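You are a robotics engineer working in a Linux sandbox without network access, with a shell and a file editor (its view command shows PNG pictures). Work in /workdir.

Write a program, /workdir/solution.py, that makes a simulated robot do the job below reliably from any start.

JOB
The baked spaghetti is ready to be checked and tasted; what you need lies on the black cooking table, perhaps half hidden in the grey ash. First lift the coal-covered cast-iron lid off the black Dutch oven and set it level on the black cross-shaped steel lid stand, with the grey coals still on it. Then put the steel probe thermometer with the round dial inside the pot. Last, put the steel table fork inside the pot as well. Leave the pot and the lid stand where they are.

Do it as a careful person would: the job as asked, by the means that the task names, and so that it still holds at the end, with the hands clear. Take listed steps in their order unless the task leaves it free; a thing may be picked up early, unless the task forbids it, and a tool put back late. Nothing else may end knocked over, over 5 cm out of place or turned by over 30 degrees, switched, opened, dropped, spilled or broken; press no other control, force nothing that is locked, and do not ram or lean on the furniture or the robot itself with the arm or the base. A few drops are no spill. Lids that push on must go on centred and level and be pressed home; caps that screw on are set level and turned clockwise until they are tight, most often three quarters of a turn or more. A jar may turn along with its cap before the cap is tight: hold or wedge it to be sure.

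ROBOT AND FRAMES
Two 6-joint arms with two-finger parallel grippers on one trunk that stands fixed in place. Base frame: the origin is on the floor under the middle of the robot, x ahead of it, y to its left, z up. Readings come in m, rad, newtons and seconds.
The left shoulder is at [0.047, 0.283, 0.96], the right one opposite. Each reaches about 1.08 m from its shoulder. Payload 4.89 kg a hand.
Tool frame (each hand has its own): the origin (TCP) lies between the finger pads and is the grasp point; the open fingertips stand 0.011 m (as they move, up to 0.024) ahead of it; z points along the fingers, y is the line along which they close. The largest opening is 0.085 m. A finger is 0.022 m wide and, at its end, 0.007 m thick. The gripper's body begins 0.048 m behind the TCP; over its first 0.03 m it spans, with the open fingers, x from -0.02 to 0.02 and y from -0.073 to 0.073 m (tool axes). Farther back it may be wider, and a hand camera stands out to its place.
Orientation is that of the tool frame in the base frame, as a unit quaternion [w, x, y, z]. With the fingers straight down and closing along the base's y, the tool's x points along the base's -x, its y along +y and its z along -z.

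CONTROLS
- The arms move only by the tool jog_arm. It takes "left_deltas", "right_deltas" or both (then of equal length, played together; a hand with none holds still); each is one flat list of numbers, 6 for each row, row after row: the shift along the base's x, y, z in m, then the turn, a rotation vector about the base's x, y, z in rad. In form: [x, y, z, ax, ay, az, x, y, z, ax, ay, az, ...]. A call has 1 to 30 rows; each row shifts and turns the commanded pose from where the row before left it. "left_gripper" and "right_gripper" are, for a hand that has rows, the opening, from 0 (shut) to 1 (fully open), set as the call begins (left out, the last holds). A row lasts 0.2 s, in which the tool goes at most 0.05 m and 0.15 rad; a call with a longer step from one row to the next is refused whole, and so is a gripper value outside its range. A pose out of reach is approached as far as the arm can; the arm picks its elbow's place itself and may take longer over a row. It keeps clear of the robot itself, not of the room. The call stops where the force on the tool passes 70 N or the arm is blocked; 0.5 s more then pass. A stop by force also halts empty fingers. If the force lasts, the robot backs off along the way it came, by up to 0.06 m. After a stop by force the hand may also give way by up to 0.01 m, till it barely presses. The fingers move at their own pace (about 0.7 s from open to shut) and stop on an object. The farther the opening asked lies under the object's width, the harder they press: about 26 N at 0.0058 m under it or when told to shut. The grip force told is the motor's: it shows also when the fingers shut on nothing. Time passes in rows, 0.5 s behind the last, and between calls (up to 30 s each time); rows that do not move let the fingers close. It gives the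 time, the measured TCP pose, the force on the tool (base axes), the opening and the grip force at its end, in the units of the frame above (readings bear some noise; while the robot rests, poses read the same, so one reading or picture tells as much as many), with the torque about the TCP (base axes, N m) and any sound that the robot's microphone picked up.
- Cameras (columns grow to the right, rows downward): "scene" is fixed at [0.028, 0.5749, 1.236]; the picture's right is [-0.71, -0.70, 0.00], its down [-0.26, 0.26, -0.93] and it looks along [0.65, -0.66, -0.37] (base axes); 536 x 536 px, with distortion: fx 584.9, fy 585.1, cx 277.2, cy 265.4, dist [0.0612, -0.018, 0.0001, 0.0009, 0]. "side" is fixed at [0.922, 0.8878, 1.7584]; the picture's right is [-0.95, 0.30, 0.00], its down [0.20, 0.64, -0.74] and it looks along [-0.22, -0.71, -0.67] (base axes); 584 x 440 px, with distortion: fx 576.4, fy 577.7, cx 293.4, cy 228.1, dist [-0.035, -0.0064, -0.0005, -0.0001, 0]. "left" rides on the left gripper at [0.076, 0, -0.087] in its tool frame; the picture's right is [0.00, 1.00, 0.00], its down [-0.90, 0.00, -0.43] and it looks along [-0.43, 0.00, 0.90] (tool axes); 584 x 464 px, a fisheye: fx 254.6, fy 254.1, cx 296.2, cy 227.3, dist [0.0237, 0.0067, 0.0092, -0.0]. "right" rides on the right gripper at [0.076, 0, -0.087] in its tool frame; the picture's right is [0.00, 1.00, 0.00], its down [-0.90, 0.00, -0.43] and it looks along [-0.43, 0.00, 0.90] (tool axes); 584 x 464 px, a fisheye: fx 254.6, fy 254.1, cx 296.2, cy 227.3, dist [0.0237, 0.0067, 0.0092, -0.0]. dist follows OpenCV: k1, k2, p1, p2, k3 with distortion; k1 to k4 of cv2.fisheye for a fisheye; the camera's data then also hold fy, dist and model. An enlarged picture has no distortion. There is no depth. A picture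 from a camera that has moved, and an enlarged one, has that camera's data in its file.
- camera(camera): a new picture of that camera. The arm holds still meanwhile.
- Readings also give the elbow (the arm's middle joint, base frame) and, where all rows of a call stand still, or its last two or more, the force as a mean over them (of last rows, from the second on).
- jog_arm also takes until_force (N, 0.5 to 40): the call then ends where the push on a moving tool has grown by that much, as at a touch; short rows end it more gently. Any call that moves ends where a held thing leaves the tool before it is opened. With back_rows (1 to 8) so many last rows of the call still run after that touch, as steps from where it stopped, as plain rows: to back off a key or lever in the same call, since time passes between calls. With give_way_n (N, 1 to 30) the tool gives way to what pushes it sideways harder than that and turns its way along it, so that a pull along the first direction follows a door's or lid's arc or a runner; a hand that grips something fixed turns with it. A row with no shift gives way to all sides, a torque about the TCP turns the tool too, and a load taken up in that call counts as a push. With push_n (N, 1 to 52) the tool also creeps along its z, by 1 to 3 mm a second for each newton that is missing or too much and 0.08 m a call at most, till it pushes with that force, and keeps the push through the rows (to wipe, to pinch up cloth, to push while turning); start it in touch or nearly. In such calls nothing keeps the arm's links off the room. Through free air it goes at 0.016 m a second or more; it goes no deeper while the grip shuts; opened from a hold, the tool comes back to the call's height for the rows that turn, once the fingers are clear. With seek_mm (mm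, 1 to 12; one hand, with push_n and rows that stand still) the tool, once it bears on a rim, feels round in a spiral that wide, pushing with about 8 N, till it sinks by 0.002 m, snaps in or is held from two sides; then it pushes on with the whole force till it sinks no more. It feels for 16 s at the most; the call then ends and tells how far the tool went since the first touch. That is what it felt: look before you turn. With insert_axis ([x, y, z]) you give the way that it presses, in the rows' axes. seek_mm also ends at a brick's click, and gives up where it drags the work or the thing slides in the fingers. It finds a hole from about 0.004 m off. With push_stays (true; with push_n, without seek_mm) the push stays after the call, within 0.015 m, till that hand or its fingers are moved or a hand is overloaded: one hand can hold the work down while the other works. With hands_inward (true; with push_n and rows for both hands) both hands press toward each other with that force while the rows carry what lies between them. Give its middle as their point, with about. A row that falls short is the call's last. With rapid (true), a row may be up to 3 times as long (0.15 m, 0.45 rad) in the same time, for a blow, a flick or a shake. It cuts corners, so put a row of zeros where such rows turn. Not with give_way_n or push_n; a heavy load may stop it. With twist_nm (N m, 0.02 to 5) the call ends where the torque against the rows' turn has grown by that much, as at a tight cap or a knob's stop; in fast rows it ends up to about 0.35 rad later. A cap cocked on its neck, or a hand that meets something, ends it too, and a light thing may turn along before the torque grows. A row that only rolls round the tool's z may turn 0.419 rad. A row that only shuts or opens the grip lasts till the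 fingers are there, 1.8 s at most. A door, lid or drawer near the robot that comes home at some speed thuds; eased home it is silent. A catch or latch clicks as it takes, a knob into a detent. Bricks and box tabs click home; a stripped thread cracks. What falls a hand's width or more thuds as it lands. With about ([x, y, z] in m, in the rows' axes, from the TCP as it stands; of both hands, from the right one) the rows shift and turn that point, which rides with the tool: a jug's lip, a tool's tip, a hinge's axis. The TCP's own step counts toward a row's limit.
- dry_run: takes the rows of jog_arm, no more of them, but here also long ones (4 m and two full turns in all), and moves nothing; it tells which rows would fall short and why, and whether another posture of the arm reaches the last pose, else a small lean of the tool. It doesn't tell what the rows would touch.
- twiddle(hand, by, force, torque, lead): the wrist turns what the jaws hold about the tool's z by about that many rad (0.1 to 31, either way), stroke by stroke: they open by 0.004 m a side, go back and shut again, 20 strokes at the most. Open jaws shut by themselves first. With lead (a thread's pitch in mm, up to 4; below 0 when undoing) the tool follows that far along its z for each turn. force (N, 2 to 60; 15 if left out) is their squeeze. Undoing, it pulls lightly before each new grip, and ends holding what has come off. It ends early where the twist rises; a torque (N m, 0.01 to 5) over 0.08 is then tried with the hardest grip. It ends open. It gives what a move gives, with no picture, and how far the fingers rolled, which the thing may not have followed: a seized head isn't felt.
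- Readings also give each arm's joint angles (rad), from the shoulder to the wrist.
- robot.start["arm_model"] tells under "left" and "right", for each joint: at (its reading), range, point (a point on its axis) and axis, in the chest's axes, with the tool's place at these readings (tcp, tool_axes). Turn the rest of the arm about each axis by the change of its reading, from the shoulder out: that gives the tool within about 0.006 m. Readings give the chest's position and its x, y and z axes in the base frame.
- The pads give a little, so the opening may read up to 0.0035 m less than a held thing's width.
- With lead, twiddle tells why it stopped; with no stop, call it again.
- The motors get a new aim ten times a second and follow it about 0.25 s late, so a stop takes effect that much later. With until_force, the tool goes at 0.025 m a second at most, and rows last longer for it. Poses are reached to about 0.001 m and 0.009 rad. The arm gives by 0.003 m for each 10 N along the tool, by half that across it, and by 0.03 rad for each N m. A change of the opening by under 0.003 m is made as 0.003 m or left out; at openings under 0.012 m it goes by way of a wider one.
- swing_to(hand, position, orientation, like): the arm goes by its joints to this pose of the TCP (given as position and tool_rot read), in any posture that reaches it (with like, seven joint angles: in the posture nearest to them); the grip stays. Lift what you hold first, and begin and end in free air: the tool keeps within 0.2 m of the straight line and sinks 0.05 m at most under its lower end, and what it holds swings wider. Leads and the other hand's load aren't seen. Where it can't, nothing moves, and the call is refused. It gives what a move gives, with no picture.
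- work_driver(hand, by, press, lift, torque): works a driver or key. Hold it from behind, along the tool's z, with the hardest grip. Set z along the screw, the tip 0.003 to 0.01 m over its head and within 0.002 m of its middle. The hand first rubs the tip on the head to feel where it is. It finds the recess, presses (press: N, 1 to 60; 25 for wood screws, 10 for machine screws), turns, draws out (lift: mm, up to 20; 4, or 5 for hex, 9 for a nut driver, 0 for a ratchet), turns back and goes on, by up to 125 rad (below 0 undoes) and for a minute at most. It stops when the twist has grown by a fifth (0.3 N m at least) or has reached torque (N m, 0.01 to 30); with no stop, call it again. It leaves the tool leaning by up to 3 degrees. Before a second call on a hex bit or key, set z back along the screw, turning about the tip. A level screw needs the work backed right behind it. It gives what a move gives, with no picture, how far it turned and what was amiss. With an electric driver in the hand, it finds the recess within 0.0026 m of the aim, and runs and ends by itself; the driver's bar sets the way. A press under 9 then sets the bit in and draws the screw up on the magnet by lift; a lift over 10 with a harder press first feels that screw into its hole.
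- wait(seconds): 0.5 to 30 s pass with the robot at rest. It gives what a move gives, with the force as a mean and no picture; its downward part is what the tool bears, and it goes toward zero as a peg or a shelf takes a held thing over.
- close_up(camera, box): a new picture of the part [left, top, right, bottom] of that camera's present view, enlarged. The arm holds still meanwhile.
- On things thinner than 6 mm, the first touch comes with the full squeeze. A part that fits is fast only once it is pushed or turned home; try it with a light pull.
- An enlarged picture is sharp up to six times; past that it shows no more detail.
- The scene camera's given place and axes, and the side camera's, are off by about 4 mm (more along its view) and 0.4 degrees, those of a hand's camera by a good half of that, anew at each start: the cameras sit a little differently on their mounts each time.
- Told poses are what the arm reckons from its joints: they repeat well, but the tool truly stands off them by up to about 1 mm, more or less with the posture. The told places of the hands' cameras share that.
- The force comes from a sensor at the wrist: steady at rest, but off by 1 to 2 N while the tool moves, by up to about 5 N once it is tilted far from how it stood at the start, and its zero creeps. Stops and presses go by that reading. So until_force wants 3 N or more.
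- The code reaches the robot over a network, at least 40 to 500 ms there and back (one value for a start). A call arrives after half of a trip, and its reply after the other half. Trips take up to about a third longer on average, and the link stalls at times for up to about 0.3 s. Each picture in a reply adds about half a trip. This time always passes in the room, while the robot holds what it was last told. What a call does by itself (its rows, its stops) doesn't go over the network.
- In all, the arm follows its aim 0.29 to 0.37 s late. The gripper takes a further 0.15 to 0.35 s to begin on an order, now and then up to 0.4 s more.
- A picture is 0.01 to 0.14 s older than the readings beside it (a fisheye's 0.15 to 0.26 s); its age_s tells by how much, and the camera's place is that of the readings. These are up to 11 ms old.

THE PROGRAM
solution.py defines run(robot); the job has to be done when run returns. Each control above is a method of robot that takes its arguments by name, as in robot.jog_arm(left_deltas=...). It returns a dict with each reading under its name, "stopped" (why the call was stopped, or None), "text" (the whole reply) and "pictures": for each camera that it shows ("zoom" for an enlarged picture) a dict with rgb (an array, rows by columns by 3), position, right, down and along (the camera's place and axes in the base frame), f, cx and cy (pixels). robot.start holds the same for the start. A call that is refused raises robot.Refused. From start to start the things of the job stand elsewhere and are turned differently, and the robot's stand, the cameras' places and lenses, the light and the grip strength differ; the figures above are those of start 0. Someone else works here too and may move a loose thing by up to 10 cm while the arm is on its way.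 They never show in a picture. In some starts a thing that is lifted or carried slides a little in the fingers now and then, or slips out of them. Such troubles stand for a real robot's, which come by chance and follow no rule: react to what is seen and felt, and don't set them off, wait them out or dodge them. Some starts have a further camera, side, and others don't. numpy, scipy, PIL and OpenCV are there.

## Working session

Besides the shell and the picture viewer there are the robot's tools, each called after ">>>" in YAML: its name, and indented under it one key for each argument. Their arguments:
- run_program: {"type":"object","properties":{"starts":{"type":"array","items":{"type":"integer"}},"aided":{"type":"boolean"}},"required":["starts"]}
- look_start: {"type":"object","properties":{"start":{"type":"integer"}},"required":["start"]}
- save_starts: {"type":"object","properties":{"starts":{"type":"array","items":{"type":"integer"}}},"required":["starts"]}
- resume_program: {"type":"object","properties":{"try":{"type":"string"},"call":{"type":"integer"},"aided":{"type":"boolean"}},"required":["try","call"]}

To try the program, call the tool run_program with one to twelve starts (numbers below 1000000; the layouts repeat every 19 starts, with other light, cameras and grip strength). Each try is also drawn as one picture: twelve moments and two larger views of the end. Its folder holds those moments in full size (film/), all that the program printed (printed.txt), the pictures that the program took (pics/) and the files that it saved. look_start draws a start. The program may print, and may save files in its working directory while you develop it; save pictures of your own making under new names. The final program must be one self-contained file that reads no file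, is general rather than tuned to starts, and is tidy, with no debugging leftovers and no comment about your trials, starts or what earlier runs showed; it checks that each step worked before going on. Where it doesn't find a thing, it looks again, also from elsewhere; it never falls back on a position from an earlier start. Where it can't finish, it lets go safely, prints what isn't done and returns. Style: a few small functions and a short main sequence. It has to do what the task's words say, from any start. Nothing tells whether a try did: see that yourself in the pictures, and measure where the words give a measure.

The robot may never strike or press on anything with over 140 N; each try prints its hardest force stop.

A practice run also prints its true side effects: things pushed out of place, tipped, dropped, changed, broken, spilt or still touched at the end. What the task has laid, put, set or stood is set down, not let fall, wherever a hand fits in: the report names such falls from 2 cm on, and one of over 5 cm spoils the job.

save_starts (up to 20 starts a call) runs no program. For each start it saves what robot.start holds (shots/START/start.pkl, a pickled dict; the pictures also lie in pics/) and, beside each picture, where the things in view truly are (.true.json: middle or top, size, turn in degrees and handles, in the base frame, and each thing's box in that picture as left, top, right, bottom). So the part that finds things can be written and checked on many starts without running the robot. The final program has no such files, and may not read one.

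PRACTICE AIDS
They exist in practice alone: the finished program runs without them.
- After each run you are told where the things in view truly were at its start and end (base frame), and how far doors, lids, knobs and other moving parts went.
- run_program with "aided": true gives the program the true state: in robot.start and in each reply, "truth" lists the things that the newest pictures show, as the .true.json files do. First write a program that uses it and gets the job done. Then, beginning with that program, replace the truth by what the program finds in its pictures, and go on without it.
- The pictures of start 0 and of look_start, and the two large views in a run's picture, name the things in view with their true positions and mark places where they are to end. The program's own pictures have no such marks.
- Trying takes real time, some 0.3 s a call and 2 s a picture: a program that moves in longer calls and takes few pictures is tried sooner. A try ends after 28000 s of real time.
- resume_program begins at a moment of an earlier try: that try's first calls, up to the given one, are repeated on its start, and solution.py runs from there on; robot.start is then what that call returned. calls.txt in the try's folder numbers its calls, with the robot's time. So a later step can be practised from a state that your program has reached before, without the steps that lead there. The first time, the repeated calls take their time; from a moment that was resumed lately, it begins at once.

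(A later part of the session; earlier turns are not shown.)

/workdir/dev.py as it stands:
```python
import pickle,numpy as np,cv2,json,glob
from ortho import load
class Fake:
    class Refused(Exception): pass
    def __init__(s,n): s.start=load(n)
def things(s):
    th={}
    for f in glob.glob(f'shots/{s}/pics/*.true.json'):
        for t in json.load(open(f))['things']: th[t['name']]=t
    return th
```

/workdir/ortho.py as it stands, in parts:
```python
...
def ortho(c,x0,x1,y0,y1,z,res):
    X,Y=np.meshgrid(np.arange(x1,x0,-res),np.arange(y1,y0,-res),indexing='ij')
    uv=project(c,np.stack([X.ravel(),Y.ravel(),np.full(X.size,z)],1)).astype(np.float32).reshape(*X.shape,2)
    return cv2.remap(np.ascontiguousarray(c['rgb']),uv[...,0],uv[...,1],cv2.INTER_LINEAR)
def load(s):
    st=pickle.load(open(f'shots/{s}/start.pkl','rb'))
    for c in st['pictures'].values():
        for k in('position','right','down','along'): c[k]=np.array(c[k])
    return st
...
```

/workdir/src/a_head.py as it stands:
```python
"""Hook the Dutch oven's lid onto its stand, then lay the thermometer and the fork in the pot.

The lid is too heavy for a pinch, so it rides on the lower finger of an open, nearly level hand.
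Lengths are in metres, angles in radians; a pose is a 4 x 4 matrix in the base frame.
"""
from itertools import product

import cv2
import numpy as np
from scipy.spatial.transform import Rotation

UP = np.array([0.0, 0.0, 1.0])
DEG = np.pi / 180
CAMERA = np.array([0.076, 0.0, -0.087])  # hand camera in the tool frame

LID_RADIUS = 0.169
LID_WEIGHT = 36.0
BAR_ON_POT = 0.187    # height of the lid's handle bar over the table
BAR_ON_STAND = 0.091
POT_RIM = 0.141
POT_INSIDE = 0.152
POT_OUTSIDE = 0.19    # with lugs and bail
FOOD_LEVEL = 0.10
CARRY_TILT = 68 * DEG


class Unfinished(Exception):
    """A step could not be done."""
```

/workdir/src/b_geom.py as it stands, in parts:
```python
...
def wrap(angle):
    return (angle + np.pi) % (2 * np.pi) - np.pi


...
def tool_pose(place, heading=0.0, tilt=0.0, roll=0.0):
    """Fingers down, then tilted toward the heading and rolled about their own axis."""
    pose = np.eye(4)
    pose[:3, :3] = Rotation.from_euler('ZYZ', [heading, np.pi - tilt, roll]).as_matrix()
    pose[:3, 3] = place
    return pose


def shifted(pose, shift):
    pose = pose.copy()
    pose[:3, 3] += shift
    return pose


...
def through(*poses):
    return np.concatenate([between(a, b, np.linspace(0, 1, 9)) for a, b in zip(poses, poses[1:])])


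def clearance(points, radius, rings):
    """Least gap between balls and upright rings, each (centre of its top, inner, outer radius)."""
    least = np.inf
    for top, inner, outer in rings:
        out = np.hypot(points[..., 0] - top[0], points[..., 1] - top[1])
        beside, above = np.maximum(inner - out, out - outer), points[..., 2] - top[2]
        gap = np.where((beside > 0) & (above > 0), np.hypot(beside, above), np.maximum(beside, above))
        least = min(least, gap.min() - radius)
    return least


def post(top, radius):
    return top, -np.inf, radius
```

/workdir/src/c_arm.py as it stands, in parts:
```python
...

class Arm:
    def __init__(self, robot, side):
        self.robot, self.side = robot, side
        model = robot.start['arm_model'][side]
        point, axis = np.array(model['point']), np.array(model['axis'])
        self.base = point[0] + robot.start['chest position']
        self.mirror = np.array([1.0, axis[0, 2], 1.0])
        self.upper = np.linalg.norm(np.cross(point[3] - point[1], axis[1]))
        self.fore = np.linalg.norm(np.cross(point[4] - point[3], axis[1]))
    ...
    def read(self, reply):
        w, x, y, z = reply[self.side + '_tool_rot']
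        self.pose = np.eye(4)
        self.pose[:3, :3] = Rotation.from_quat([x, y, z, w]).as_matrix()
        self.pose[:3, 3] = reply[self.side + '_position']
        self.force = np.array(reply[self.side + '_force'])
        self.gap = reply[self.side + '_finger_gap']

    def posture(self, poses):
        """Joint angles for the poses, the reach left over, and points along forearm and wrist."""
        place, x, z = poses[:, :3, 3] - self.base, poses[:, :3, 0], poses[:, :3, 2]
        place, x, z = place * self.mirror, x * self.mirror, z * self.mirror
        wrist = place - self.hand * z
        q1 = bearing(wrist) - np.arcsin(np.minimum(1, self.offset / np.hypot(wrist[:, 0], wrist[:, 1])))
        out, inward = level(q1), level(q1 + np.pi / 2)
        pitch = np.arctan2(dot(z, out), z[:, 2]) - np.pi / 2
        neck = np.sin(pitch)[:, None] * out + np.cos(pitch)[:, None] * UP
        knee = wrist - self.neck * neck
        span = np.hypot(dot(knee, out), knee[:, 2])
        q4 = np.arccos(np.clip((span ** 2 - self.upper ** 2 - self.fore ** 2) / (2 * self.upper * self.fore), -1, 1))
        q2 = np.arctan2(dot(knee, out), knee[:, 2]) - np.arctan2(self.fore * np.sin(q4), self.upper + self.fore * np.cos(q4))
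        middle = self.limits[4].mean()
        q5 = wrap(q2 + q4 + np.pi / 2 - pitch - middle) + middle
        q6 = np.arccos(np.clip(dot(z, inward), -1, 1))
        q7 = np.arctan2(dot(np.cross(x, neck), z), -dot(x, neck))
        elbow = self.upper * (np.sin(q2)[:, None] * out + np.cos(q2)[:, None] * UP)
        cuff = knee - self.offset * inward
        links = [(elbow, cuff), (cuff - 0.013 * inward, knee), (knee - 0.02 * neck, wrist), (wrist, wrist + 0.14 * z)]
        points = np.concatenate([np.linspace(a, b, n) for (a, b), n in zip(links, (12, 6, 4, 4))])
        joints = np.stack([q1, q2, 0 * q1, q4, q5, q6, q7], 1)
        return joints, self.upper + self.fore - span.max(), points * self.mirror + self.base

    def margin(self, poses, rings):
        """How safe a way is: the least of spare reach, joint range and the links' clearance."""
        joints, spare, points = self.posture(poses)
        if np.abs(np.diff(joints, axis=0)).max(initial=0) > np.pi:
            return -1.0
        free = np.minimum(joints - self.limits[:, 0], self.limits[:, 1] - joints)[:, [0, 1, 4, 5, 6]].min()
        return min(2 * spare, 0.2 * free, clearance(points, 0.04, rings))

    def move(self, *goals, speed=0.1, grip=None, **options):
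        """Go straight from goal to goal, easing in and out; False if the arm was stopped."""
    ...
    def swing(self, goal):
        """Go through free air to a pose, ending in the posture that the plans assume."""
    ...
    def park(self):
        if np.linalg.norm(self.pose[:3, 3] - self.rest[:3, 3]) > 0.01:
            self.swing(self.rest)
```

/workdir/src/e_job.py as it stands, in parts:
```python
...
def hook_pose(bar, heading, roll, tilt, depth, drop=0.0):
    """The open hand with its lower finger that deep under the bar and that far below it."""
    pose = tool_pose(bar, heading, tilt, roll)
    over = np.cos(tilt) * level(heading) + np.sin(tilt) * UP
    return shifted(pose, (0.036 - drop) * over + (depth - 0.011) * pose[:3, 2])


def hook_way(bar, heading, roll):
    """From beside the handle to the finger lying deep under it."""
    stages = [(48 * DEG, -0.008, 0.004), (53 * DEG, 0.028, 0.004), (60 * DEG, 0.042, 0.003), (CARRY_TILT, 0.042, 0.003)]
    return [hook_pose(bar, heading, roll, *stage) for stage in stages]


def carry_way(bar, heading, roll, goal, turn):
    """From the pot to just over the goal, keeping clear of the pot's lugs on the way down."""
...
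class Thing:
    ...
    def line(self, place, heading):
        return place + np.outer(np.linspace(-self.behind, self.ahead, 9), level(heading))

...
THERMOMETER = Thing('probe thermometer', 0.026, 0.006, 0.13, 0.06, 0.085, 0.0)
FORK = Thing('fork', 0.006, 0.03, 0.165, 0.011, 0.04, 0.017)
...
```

View /workdir/v/a.png

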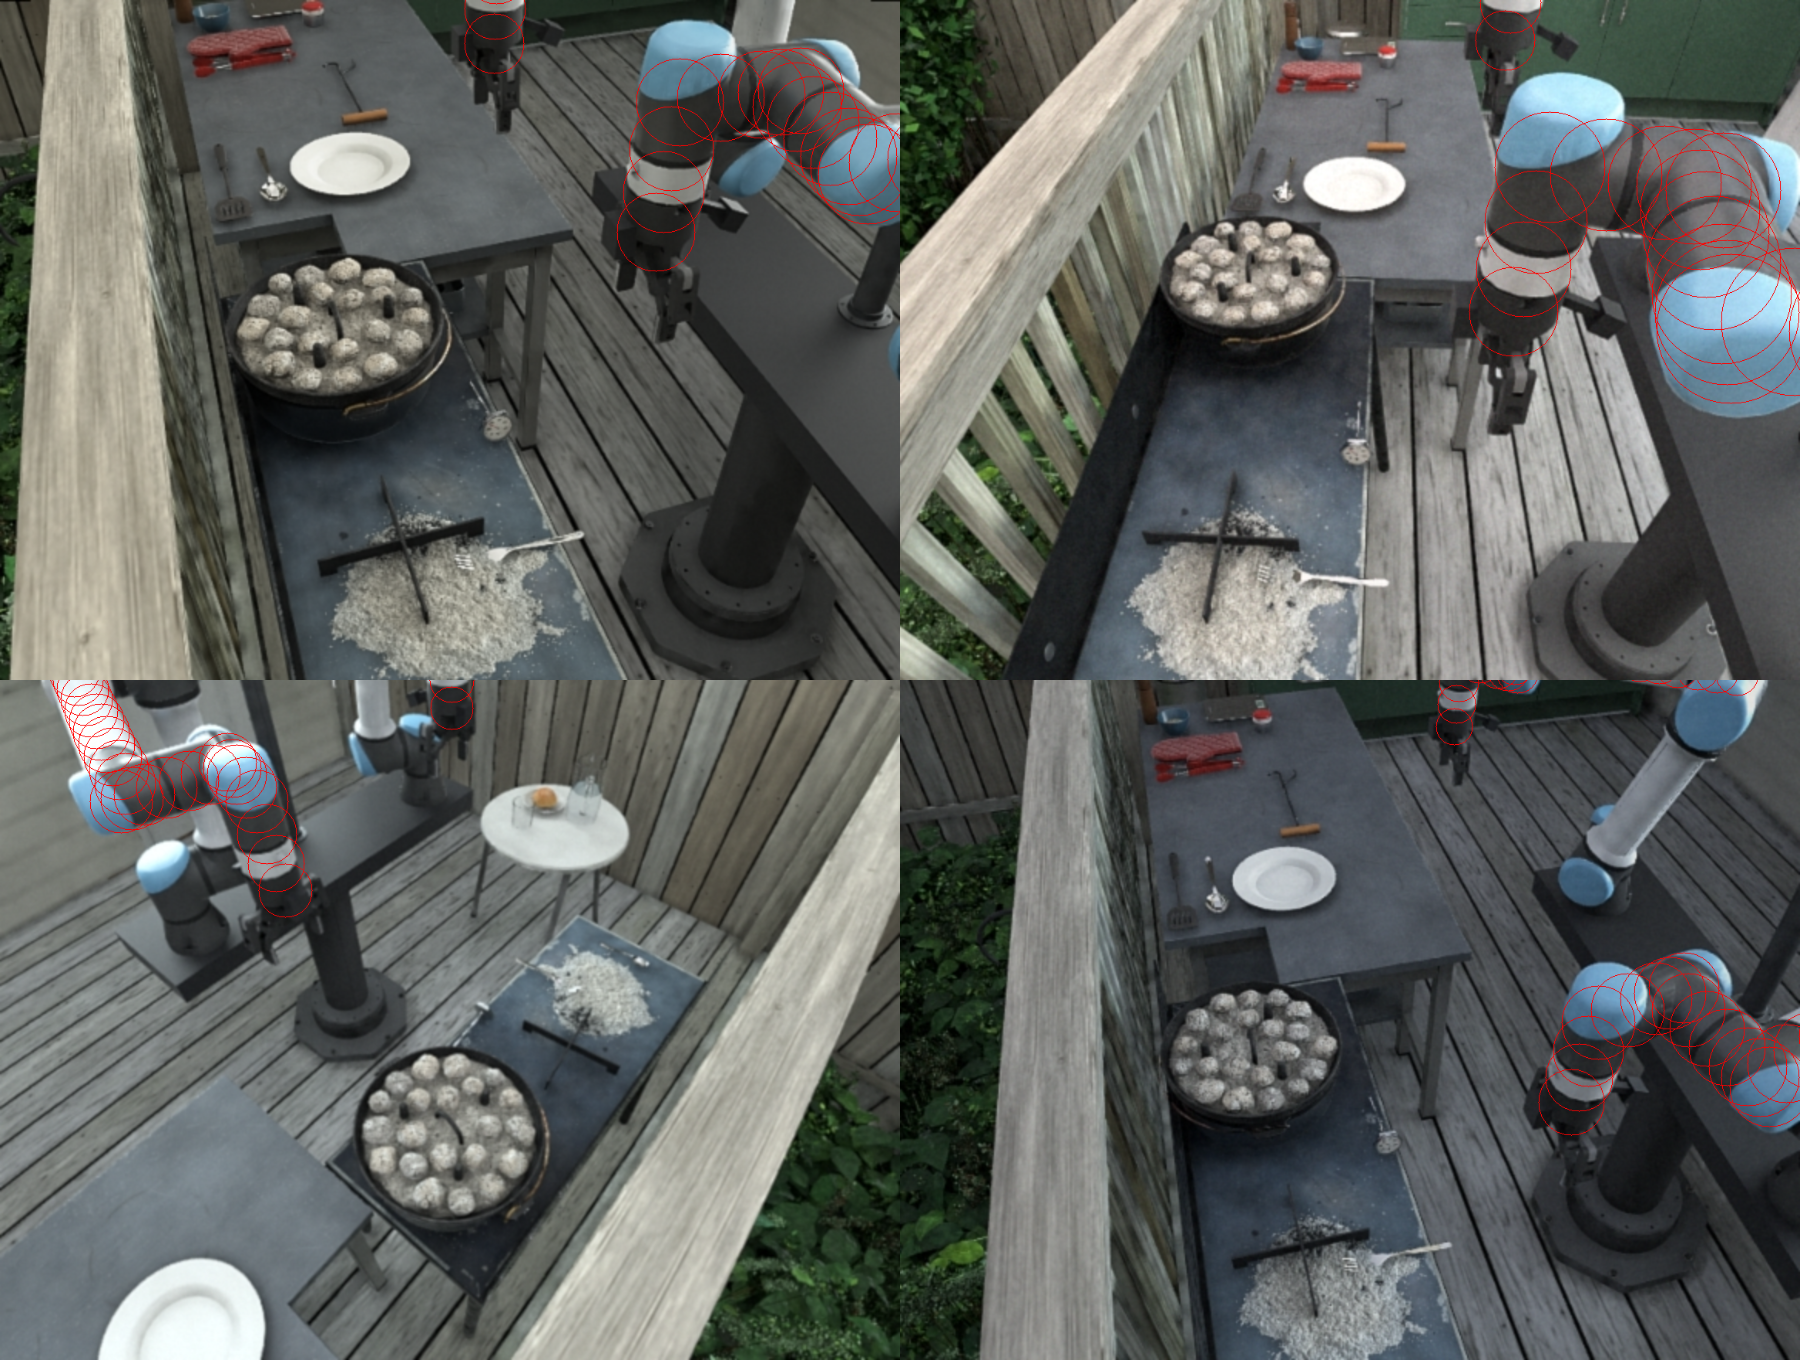

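```bash
cd /workdir; cat > e12.py <<'E'
def trace(*a): pass
def run(robot):
    L,R=Arm(robot,'left'),Arm(robot,'right')
    R.swing(tool_pose([0.75,-0.52,0.9]))
    R.move(tool_pose([0.75,-0.52,0.80]))
    R.move(tool_pose([0.75,-0.52,0.70]),speed=0.015,until_force=4)
    side=R.pose[2,3]-0.011; print('side table',side)
    R.move(tool_pose([0.75,-0.52,1.0]))
    def probe(p,H,tilt,z0,floor):
        g=tool_pose([*p,z0],H,tilt)
        R.swing(shifted(g,0.2*UP)); R.move(g)
        for k in range(45):
            ok=R.move(shifted(R.aim,-0.002*UP),speed=0.02)
            e=(R.pose-R.aim)[2,3]
            if not ok or e>0.0022: break
        P=R.posture(R.pose[None])[2][:,0]
        print(k,ok,'e %.4f'%e,'cuff',P[11].round(3),'over floor %.3f'%(P[11,2]-floor),'knee',P[17].round(3),'over table %.3f'%(P[17,2]-0.7),'elbow',P[0].round(2),R.force)
        R.move(shifted(R.pose,0.2*UP))
    probe([1.02,-0.34],0,85*DEG,0.93,side)
    probe([0.80,-0.30],0,85*DEG,0.93,side)
    probe([0.95,-0.31],0,68*DEG,0.86,side)
E
cat src/a_head.py src/b_geom.py src/c_arm.py e12.py > solution.py; python3 - <<'E'
from ortho import *
st=load(10); im=ortho(st['pictures']['right'],0.3,1.2,-0.9,0.1,0.74,0.002)[...,::-1].copy()
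for y in np.arange(-0.8,0.1,0.1): cv2.putText(im,'%.1f'%y,(int((0.1-y)/0.002)-10,12),0,0.35,(0,255,255))
for x in np.arange(0.4,1.2,0.1): cv2.putText(im,'-%.1f'%x,(0,int((1.2-x)/0.002)+4),0,0.35,(0,255,255))
cv2.imwrite('v/a.png',im)
E
```

```text
(no output)
```

View /workdir/v/a.png

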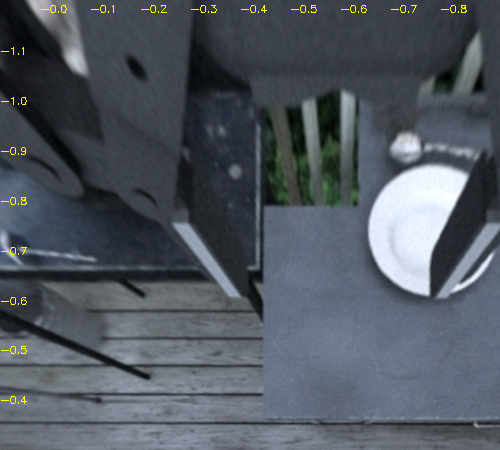

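```bash
cd /workdir; sed -i 's/probe(\[1.02,-0.34\],0,85\*DEG,0.93,side)/probe([0.98,-0.365],0,85*DEG,0.91,side)/; s/probe(\[0.80,-0.30\],0,85\*DEG,0.93,side)/probe([0.80,-0.35],0,85*DEG,0.91,side)/; s/probe(\[0.95,-0.31\],0,68\*DEG,0.86,side)/probe([0.96,-0.365],0,68*DEG,0.84,side)/' e12.py; cat src/a_head.py src/b_geom.py src/c_arm.py e12.py > solution.py
```

```text
(no output)
```

>>> run_program:
  starts: [10]
  aided: true

```text
start 10: the program crashed; ended at 21 s after 6 calls; force stops 0; side effects: none; picture: runs/015_start10/film.png
truly, at the start (base frame, m): dutch oven lid middle [0.939, -0.088, 0.868], turned -90.0 degrees; lid stand top top [0.92, 0.26, 0.737], turned -135.0 degrees; probe thermometer middle [0.72, 0.029, 0.714], turned -90.0 degrees; dutch oven middle [0.937, -0.087, 0.777], turned -90.0 degrees; fork middle [0.761, 0.305, 0.71], turned 0.0 degrees
truly, at the end (base frame, m): dutch oven lid middle [0.939, -0.088, 0.868], turned -90.0 degrees; lid stand top top [0.92, 0.26, 0.737], turned -135.0 degrees; probe thermometer middle [0.72, 0.029, 0.714], turned -90.0 degrees; dutch oven middle [0.937, -0.087, 0.777], turned -90.0 degrees; fork middle [0.761, 0.305, 0.71], turned 0.0 degrees; ashed coal middle [0.87, -0.201, 0.861], turned -115.0 degrees; ashed coal middle [0.923, -0.215, 0.861], turned 29.0 degrees; dinner plate middle [0.762, -0.772, 0.712], turned -90.0 degrees; ashed coal middle [0.837, -0.159, 0.862], turned -14.0 degrees; ashed coal middle [0.978, -0.21, 0.868], turned 167.0 degrees; serving spoon middle [0.945, -0.81, 0.711], turned 90.0 degrees; ashed coal middle [0.935, -0.159, 0.866], turned 13.0 degrees; ashed coal middle [0.897, -0.125, 0.862], turned -3.0 degrees; ashed coal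 middle [0.848, -0.103, 0.861], turned -50.0 degrees
side table 0.6998
Traceback (most recent call last):
  File "solution.py", line 210, in run
    probe([0.98,-0.365],0,85*DEG,0.91,side)
    ~~~~~^^^^^^^^^^^^^^^^^^^^^^^^^^^^^^^^^^
  File "solution.py", line 202, in probe
    R.swing(shifted(g,0.2*UP)); R.move(g)
    ~~~~~~~^^^^^^^^^^^^^^^^^^^
  File "solution.py", line 182, in swing
    reply = self.robot.swing_to(hand=self.side, position=goal[:3, 3].tolist(), orientation=[w, x, y, z], like=like)
Refused: it found no way there; nothing moved
```

```bash
cd /workdir; cat > e12.py <<'E'
def trace(w,a,g,r):
    if r['stopped']: print(r['stopped'][20:100])
def run(robot):
    L,R=Arm(robot,'left'),Arm(robot,'right')
    def probe(p,H,tilt,z0,roll=np.pi/2):
        g=tool_pose([*p,z0],H,tilt,roll)
        R.move(shifted(g,0.2*UP),g,speed=0.15)
        for k in range(45):
            ok=R.move(shifted(R.aim,-0.002*UP),speed=0.02)
            e=(R.pose-R.aim)[2,3]
            if not ok or e>0.0022: break
        P=R.posture(R.pose[None])[2][:,0]
        print(k,ok,'e %.4f'%e,'cuff',P[11].round(3),'knee',P[17].round(3),'cap',P[18].round(3),'elbow',P[0].round(2),R.force)
        R.move(shifted(R.aim,-0.012*UP),speed=0.01)
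        R.aim=R.pose
        R.move(shifted(R.pose,0.2*UP))
    probe([0.86,-0.35],0,85*DEG,0.87)
    probe([0.98,-0.52],0,85*DEG,0.87)
    probe([0.97,-0.50],0,68*DEG,0.82)
    probe([0.84,-0.35],0,68*DEG,0.82)
E
sed -i 's/probe(\[0.98,-0.52\]/probe([0.98,-0.44]/; s/probe(\[0.97,-0.50\]/probe([0.97,-0.44]/' e12.py; cat src/a_head.py src/b_geom.py src/c_arm.py e12.py > solution.py
```

```text
(no output)
```

>>> run_program:
  starts: [10]
  aided: true

```text
start 10: the program ran to its end; ended at 153 s after 92 calls; force stops 0; side effects: none; picture: runs/016_start10/film.png
truly, at the start (base frame, m): dutch oven lid middle [0.939, -0.088, 0.868], turned -90.0 degrees; lid stand top top [0.92, 0.26, 0.737], turned -135.0 degrees; probe thermometer middle [0.72, 0.029, 0.714], turned -90.0 degrees; dutch oven middle [0.937, -0.087, 0.777], turned -90.0 degrees; fork middle [0.761, 0.305, 0.71], turned 0.0 degrees
truly, at the end (base frame, m): dutch oven lid middle [0.939, -0.088, 0.868], turned -90.0 degrees; lid stand top top [0.92, 0.26, 0.737], turned -135.0 degrees; probe thermometer middle [0.72, 0.029, 0.714], turned -90.0 degrees; dutch oven middle [0.937, -0.087, 0.777], turned -90.0 degrees; fork middle [0.761, 0.305, 0.71], turned 0.0 degrees; ashed coal middle [0.87, -0.201, 0.861], turned -115.0 degrees; ashed coal middle [0.923, -0.215, 0.861], turned 29.0 degrees; ashed coal middle [0.837, -0.159, 0.862], turned -14.0 degrees; ashed coal middle [0.978, -0.21, 0.868], turned 167.0 degrees; ashed coal middle [0.935, -0.159, 0.866], turned 13.0 degrees; ashed coal middle [0.897, -0.125, 0.862], turned -3.0 degrees; ashed coal middle [0.848, -0.103, 0.861], turned -50.0 degrees; ashed coal middle [1.03, -0.175, 0.868], turned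 88.0 degrees; ashed coal middle [0.991, -0.132, 0.868], turned 124.0 degrees; ashed coal middle [0.88, -0.058, 0.863], turned 155.0 degrees; ashed coal middle [0.807, -0.059, 0.859], turned 61.0 degrees
truly, parts that move: wire bail turns from 0 (shut) to 90 (open) degrees: -0 at the start, -0 to -0 on the way, -0 at the end
12 True e 0.0035 cuff [ 0.594 -0.482  0.768] knee [ 0.61  -0.349  0.768] cap [ 0.608 -0.349  0.748] elbow [ 0.45 -0.47  1.13] [3.2 1.4 0.5]
ght hand): the arm was blocked (forearm on something outside); the commanded pos
12 True e 0.0025 cuff [ 0.7   -0.569  0.767] knee [ 0.73  -0.439  0.767] cap [ 0.729 -0.438  0.747] elbow [ 0.46 -0.51  1.07] [2.4 1.4 1.3]
ght hand): the arm was blocked (forearm on something outside); the commanded pos
26 True e 0.0033 cuff [ 0.678 -0.562  0.767] knee [ 0.708 -0.431  0.767] cap [ 0.701 -0.429  0.748] elbow [ 0.46 -0.51  1.09] [2.3 1.3 1.2]
ght hand): the arm was blocked (forearm on something outside); the commanded pos
25 True e 0.0046 cuff [ 0.562 -0.479  0.768] knee [ 0.578 -0.346  0.768] cap [ 0.571 -0.345  0.75 ] elbow [ 0.44 -0.46  1.14] [2.7 1.5 1.1]
ght hand): the arm was blocked (forearm on something outside); the commanded pos
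```

```bash
cd /workdir; cat > e13.py <<'E'
def trace(w,a,g,r):
    if r['stopped']: print(r['stopped'][30:80])
def run(robot):
    L,R=Arm(robot,'left'),Arm(robot,'right')
    def at(cuff,H,tilt,roll=np.pi/2):
        g=tool_pose(np.array(cuff)+[0.2,0.1,0.1],H,tilt,roll)
        for i in range(30): g=shifted(g,cuff-R.posture(g[None])[2][11,0])
        return g
    def probe(cuff,H,tilt,n=30,push=True):
        g=at(cuff,H,tilt)
        R.move(shifted(g,0.15*UP),g,speed=0.15)
        e0=(R.pose-R.aim)[2,3]
        for k in range(n):
            ok=R.move(shifted(R.aim,-0.002*UP),speed=0.02)
            e=(R.pose-R.aim)[2,3]
            if not ok or np.linalg.norm((R.pose-R.aim)[:3,3])>0.0025: break
        P=R.posture(R.pose[None])[2][:,0]
        print(k,ok,'e %.4f'%e,'cuff',P[11].round(3),'knee',P[17].round(3),'pitch %.0f'%np.degrees(np.arcsin((P[0,2]-P[11,2])/0.392)))
        if push:
            R.move(shifted(R.aim,-0.012*UP),speed=0.01)
            R.aim=R.pose
        R.move(shifted(R.pose,0.15*UP))
    L.park()
    R.move(tool_pose([0.75,-0.2,1.2],0.2,60*DEG,np.pi/2),speed=0.15)
    probe([0.775,-0.10,0.785],0.4,130*DEG)
    probe([0.76,-0.10,0.785],0.4,85*DEG)
    R.move(shifted(R.pose,0.15*UP))
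    for d in (0.0,0.025,0.04,0.055,0.07):
        probe([0.5,-0.50+d,0.775],0.9,110*DEG,40,False)
E
cat src/a_head.py src/b_geom.py src/c_arm.py e13.py > solution.py
```

```text
(no output)
```

>>> run_program:
  starts: [6]
  aided: true

```text
start 6: the program ran to its end; ended at 129 s after 50 calls; force stops 0; side effects: thermometer on the floor; picture: runs/017_start6/film.png
truly, at the start (base frame, m): dutch oven lid middle [0.82, -0.371, 0.863], turned -180.0 degrees; lid stand top top [0.87, 0.16, 0.737], turned -135.0 degrees; probe thermometer middle [0.67, -0.071, 0.714], turned -90.0 degrees; dutch oven middle [0.821, -0.369, 0.777], turned -180.0 degrees; fork middle [0.71, 0.205, 0.71], turned 0.0 degrees; ashed coal middle [0.708, -0.301, 0.858], turned 155.0 degrees; ashed coal middle [0.693, -0.355, 0.856], turned -61.0 degrees; ashed coal middle [0.751, -0.267, 0.86], turned -105.0 degrees; ashed coal middle [0.698, -0.41, 0.862], turned 77.0 degrees; ashed coal middle [0.749, -0.367, 0.861], turned -76.0 degrees; ashed coal middle [0.783, -0.329, 0.858], turned -92.0 degrees; ashed coal middle [0.805, -0.279, 0.859], turned -139.0 degrees; ashed coal middle [0.733, -0.461, 0.86], turned -3.0 degrees; ashed coal middle [0.776, -0.424, 0.861], turned 35.0 degrees; ashed coal middle [0.846, -0.245, 0.858], turned -30.0 degrees
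truly, at the end (base frame, m): dutch oven lid middle [0.82, -0.371, 0.863], turned -180.0 degrees; lid stand top top [0.87, 0.16, 0.737], turned -135.0 degrees; probe thermometer middle [0.242, 0.06, 0.069], turned 117.0 degrees; dutch oven middle [0.821, -0.369, 0.777], turned -180.0 degrees; fork middle [0.71, 0.205, 0.71], turned 0.0 degrees
12 True e 0.0040 cuff [ 0.775 -0.099  0.763] knee [0.721 0.023 0.763] pitch 23
: the arm was blocked (forearm on something outsid
11 True e 0.0039 cuff [ 0.761 -0.099  0.764] knee [0.705 0.023 0.764] pitch 28
 the arm was blocked (forearm on something outside
0 True e 0.1493 cuff [ 0.513 -0.471  0.925] knee [ 0.528 -0.338  0.925] pitch 64
0 True e 0.1494 cuff [ 0.512 -0.445  0.926] knee [ 0.52  -0.311  0.926] pitch 64
0 True e 0.1492 cuff [ 0.512 -0.431  0.927] knee [ 0.515 -0.297  0.927] pitch 64
0 True e 0.1491 cuff [ 0.512 -0.416  0.927] knee [ 0.511 -0.282  0.927] pitch 64
0 True e 0.1493 cuff [ 0.512 -0.401  0.928] knee [ 0.506 -0.267  0.928] pitch 64
```

```bash
cd /workdir; python3 - <<'E'
from ortho import *
st=load(6); im=ortho(st['pictures']['right'],0.3,0.9,-0.7,-0.2,0.70,0.001)[...,::-1].copy()
for y in np.arange(-0.65,-0.2,0.05): cv2.putText(im,'%.2f'%y,(int((-0.2-y)/0.001)-16,12),0,0.35,(0,255,255)); cv2.line(im,(int((-0.2-y)/0.001),14),(int((-0.2-y)/0.001),30),(0,255,255))
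for x in np.arange(0.4,0.9,0.1): cv2.putText(im,'-%.1f'%x,(0,int((0.9-x)/0.001)+4),0,0.35,(0,255,255))
cv2.imwrite('v/a.png',im)
E
```

```text
(no output)
```

View /workdir/v/a.png

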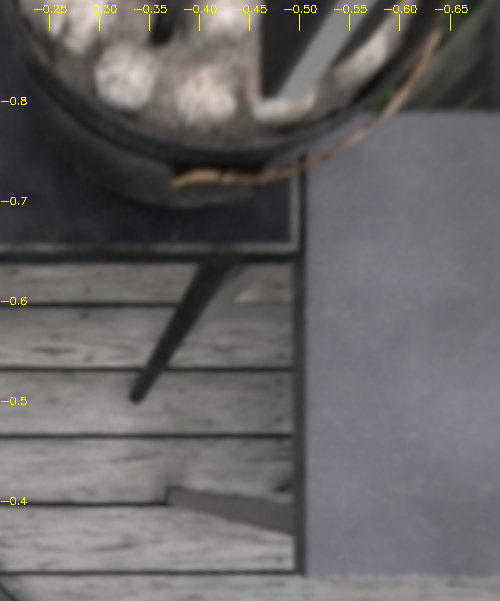

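```bash
cd /workdir; cat > e14.py <<'E'
def trace(w,a,g,r):
    if r['stopped']: print(r['stopped'][30:80])
def run(robot):
    R,L=Arm(robot,'left'),Arm(robot,'right')
    def at(knee,H,tilt,i,roll=-np.pi/2):
        g=tool_pose(np.array(knee)+[0.2,0.1,0.1],H,tilt,roll)
        for k in range(30): g=shifted(g,knee-R.posture(g[None])[2][i,0])
        return g
    def probe(cuff,H,tilt,n=30,i=17):
        g=at(cuff,H,tilt,i)
        R.move(shifted(g,0.15*UP),g,speed=0.15)
        for k in range(n):
            ok=R.move(shifted(R.aim,-0.002*UP),speed=0.02)
            e=(R.pose-R.aim)[2,3]
            if not ok or np.linalg.norm((R.pose-R.aim)[:3,3])>0.0025: break
        P=R.posture(R.pose[None])[2][:,0]
        print(k,ok,'e %.4f'%e,'cuff',P[11].round(3),'knee',P[17].round(3),'tilt %.0f'%np.degrees(tilt))
        if k<n-1:
            R.move(shifted(R.aim,-0.012*UP),speed=0.01)
            R.aim=R.pose
        R.move(shifted(R.pose,0.15*UP))
    R.move(tool_pose([0.75,0.3,1.2],0,60*DEG,-np.pi/2),speed=0.15)
    probe([0.76,0.32,0.775],-0.1,85*DEG)
    probe([0.77,0.32,0.775],-0.1,125*DEG)
    for d in (0.02,0.04,0.052):
        probe([0.75,0.36+d,0.775],-0.1,95*DEG,35,11)
E
cat src/a_head.py src/b_geom.py src/c_arm.py e14.py > solution.py
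```

```text
(no output)
```

>>> run_program:
  starts: [9]
  aided: true

```text
start 9: the program ran to its end; ended at 118 s after 61 calls; force stops 0; side effects: none; picture: runs/018_start9/film.png
truly, at the start (base frame, m): dutch oven lid middle [0.933, -0.405, 0.863], turned -89.0 degrees; lid stand top top [0.92, 0.06, 0.737], turned -135.0 degrees; probe thermometer middle [0.72, -0.171, 0.714], turned -90.0 degrees; dutch oven middle [0.933, -0.405, 0.777], turned -89.0 degrees; fork middle [0.76, 0.105, 0.71], turned 0.0 degrees; ashed coal middle [0.808, -0.381, 0.858], turned 61.0 degrees; ashed coal middle [0.832, -0.477, 0.86], turned -14.0 degrees; ashed coal middle [0.842, -0.422, 0.859], turned -48.0 degrees; ashed coal middle [0.834, -0.329, 0.856], turned -109.0 degrees; ashed coal middle [0.866, -0.519, 0.858], turned -114.0 degrees; ashed coal middle [0.874, -0.376, 0.86], turned 157.0 degrees; ashed coal middle [0.892, -0.443, 0.858], turned -2.0 degrees; ashed coal middle [0.867, -0.289, 0.862], turned 2.0 degrees; ashed coal middle [0.931, -0.476, 0.861], turned 14.0 degrees; ashed coal middle [0.919, -0.532, 0.856], turned 30.0 degrees; ashed coal middle [0.925, -0.328, 0.86], turned 106.0 degrees
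truly, at the end (base frame, m): dutch oven lid middle [0.933, -0.405, 0.863], turned -89.0 degrees; lid stand top top [0.92, 0.06, 0.737], turned -135.0 degrees; probe thermometer middle [0.72, -0.171, 0.714], turned -90.0 degrees; dutch oven middle [0.933, -0.405, 0.777], turned -89.0 degrees; fork middle [0.76, 0.105, 0.71], turned 0.0 degrees; ashed coal middle [0.808, -0.381, 0.858], turned 61.0 degrees; ashed coal middle [0.832, -0.477, 0.86], turned -14.0 degrees; ashed coal middle [0.842, -0.422, 0.859], turned -48.0 degrees; ashed coal middle [0.834, -0.329, 0.856], turned -109.0 degrees; ashed coal middle [0.866, -0.519, 0.858], turned -114.0 degrees; ashed coal middle [0.874, -0.376, 0.86], turned 157.0 degrees; ashed coal middle [0.892, -0.443, 0.858], turned -2.0 degrees; teaspoon middle [0.88, 0.3, 0.707], turned 0.0 degrees; ashed coal middle [0.867, -0.289, 0.862], turned 2.0 degrees; ashed coal middle [0.931, -0.476, 0.861], turned 14.0 degrees; ashed coal middle [0.919, -0.532, 0.856], turned 30.0 degrees
9 True e 0.0035 cuff [0.753 0.454 0.758] knee [0.759 0.32  0.758] tilt 85
the arm was blocked (forearm on something outside)
7 True e 0.0043 cuff [0.764 0.452 0.763] knee [0.77  0.319 0.763] tilt 125
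the arm was blocked (forearm on something outside)
5 True e 0.0044 cuff [0.75  0.379 0.766] knee [0.742 0.245 0.766] tilt 95
the arm was blocked (forearm on something outside)
9 True e 0.0035 cuff [0.75  0.399 0.758] knee [0.746 0.265 0.758] tilt 95
the arm was blocked (forearm on something outside)
9 True e 0.0044 cuff [0.75  0.411 0.758] knee [0.749 0.277 0.758] tilt 95
the arm was blocked; the commanded pose is now the
```

```bash
cd /workdir; python3 - <<'E'
import re
s=open('src/c_arm.py').read()
old=s[s.index("        cuff = knee - self.offset * inward"):s.index("        joints = np.stack")]
new='''        cuff = knee - (self.offset - 0.007) * inward
        links = [(elbow, cuff + 0.02 * (cuff - elbow)), (cuff, knee), (knee - 0.02 * neck, wrist), (wrist, wrist + 0.14 * z)]
        points = np.concatenate([np.linspace(a, b, n) for (a, b), n in zip(links, LINK_BALLS)])
'''
s=s.replace(old,new).replace("clearance(points, 0.04, rings)","clearance(points, np.repeat(LINK_RADII, LINK_BALLS)[:, None], rings)")
s=s.replace("class Arm:","LINK_BALLS = (12, 6, 4, 4)  # forearm and the three wrist links\nLINK_RADII = (0.06, 0.045, 0.045, 0.042)\n\n\nclass Arm:")
open('src/c_arm.py','w').write(s)
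s=open('src/b_geom.py').read()
s=s.replace("gap.min() - radius","(gap - radius).min()")
open('src/b_geom.py','w').write(s)
E
cat src/a_head.py src/b_geom.py src/c_arm.py src/d_aid.py src/e_job.py > solution.py
cat > t2.py <<'E'
from dev import *
from solution import *
import solution as S, sys
r=Fake(0); a=Arm(r,'right'); bar=np.array([0.78,-0.179,0.887])
rim=[post(bar-0.02*UP,0.169)]; bail=[post(bar-0.048*UP,0.182)]
for n,rg in(('rim',rim),('bail',bail)):
    P=a.posture(hook_pose(bar,1*DEG,np.pi/2,81*DEG,0.035,0.002)[None])[2]
    print(n,[round(clearance(P[i:j],0,rg),3) for i,j in((0,12),(12,18),(18,22))])
    P=Arm(r,'left').posture(hook_pose(bar,1*DEG,-np.pi/2,68*DEG,0.042,0.003-0.013)[None])[2]
    print(n,'left',[round(clearance(P[i:j],0,rg),3) for i,j in((0,12),(12,18),(18,22))])
for s in range(19):
    r=Fake(s); T=things(s); arms=[Arm(r,'left'),Arm(r,'right')]
    bar=np.array(T['dutch oven lid']['handles'][0]); yaw=T['dutch oven lid']['yaw']*DEG
    goal=np.array(T['lid stand top']['top'])+[-0.012,0,0.054]
    dial=np.array(T['probe thermometer']['handles'][0]); fk=np.array(T['fork']['centre'])
    rings=[post([0,0,0.7],np.inf)]+THERMOMETER.rings(dial,-np.pi/2)+FORK.rings(fk-[0.0675,0,-0.012],0.)
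    pot=[post(bar-0.04*UP,0.185)]; lid=[post(bar-0.02*UP,0.169),post(bar-0.008*UP,0.15)]
    out=[]
    for t1,t2 in((68,68),(68,61),(61,61)):
      res=[]
      for arm,side,roll in product(arms,(-np.pi/2,np.pi/2),(-np.pi/2,np.pi/2)):
        S.CARRY_TILT=t1*DEG
        w=hook_way(bar,yaw+side,roll); P=through(shifted(w[0],0.1*UP),*w)
        m1=min(arm.margin(P,rings+pot),clearance(arm.posture(P)[2][:22],np.repeat(LINK_RADII,LINK_BALLS)[:22,None],lid))
        if m1<-0.01: continue
        for turn in np.arange(-150,151,5)*DEG:
            S.CARRY_TILT=t1*DEG; c=carry_way(bar,yaw+side,roll,goal,turn)[:3]
            S.CARRY_TILT=t2*DEG; c+=carry_way(bar,yaw+side,roll,goal,turn)[3:]
            P=through(w[-1],*c,*hook_way(goal,yaw+side+turn,roll)[::-1])
            m2=arm.margin(P,rings+pot)
            res.append((min(m1,m2,0.04)-0.002*abs(turn),arm.side[0],round(side/DEG),round(wrap(yaw+side)/DEG),round(wrap(yaw+side+turn)/DEG),round(m1*1000),round(m2*1000),round(arm.posture(P)[1]*1000)))
      out.append(str(max(res)[1:]) if res else None)
    print(s,*out)
E
python3 t2.py
```

```text
rim [np.float64(0.068), np.float64(0.054), np.float64(0.054)]
rim left [np.float64(0.05), np.float64(0.055), np.float64(0.066)]
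bail [np.float64(0.056), np.float64(0.044), np.float64(0.047)]
bail left [np.float64(0.078), np.float64(0.081), np.float64(0.076)]
0 ('r', -90, 1, -4, 11, 11, 60) ('r', -90, 1, -4, 11, 11, 67) ('r', -90, 1, -9, 26, 29, 59)
1 ('r', 90, -87, -12, 55, 31, 21) ('r', 90, -87, -17, 55, 42, 23) ('l', 90, -87, -87, 44, 52, 139)
2 ('r', -90, 90, 25, 55, 8, 11) ('r', -90, 90, 25, 55, 25, 13) ('r', -90, 90, 25, 61, 25, 13)
3 ('r', -90, 4, -6, 13, 13, 143) ('r', -90, 4, 4, 13, 13, 167) ('r', -90, 4, -1, 29, 30, 160)
4 ('r', -90, 3, -2, 13, 8, 9) ('r', -90, 3, 3, 13, 13, 22) ('r', -90, 3, -2, 29, 30, 15)
5 ('l', -90, -88, -88, 27, 28, 38) ('r', 90, 92, 2, 55, 32, 23) ('l', -90, -88, -88, 46, 54, 37)
6 ('r', 90, -90, -5, 46, 8, 4) ('r', 90, -90, 0, 46, 30, 18) ('r', 90, -90, 0, 61, 30, 18)
7 ('r', 90, -2, -7, 13, 13, 37) ('r', 90, -2, -2, 13, 13, 52) ('r', 90, -2, -2, 29, 32, 52)
8 ('r', -90, -100, -45, 31, 30, 16) ('r', 90, 80, -35, 55, 40, 40) ('r', 90, 80, -35, 61, 40, 40)
9 ('r', 90, 1, -14, 13, 13, 12) ('r', 90, 1, 1, 13, 13, 40) ('r', 90, 1, -9, 29, 33, 26)
10 ('r', 90, 0, 40, 3, -123, -61) ('r', 90, 0, 40, 3, -124, -62) ('l', 90, 0, 0, 13, 10, 5)
11 ('r', -90, -93, -38, 55, 42, 27) ('r', -90, -93, -38, 55, 42, 30) ('r', -90, -93, -38, 61, 59, 30)
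12 ('r', -90, -1, -1, 13, 6, 11) ('r', -90, -1, -1, 13, 13, 16) ('r', -90, -1, -1, 29, 31, 16)
13 ('r', -90, -178, 122, 55, 27, 14) ('r', -90, -178, 117, 55, 35, 24) ('r', -90, -178, 122, 61, 55, 28)
14 ('r', -90, 0, -5, 13, 13, 75) ('r', -90, 0, 0, 13, 13, 91) ('r', -90, 0, 0, 29, 31, 91)
15 ('r', -90, 103, 123, 55, 55, 58) ('r', -90, 103, 118, 55, 49, 84) ('r', -90, 103, 118, 61, 49, 87)
16 ('r', 90, -95, -40, 49, 42, 21) ('r', 90, -95, -40, 49, 42, 26) ('r', 90, -95, -40, 61, 52, 26)
17 ('r', 90, -95, -35, 55, 42, 29) ('r', -90, 85, 120, 55, 49, 36) ('l', 90, -95, -95, 48, 57, 39)
18 ('r', 90, -91, -16, 54, 33, 20) ('r', 90, -91, -21, 54, 42, 23) ('r', 90, -91, -21, 61, 45, 23)
```

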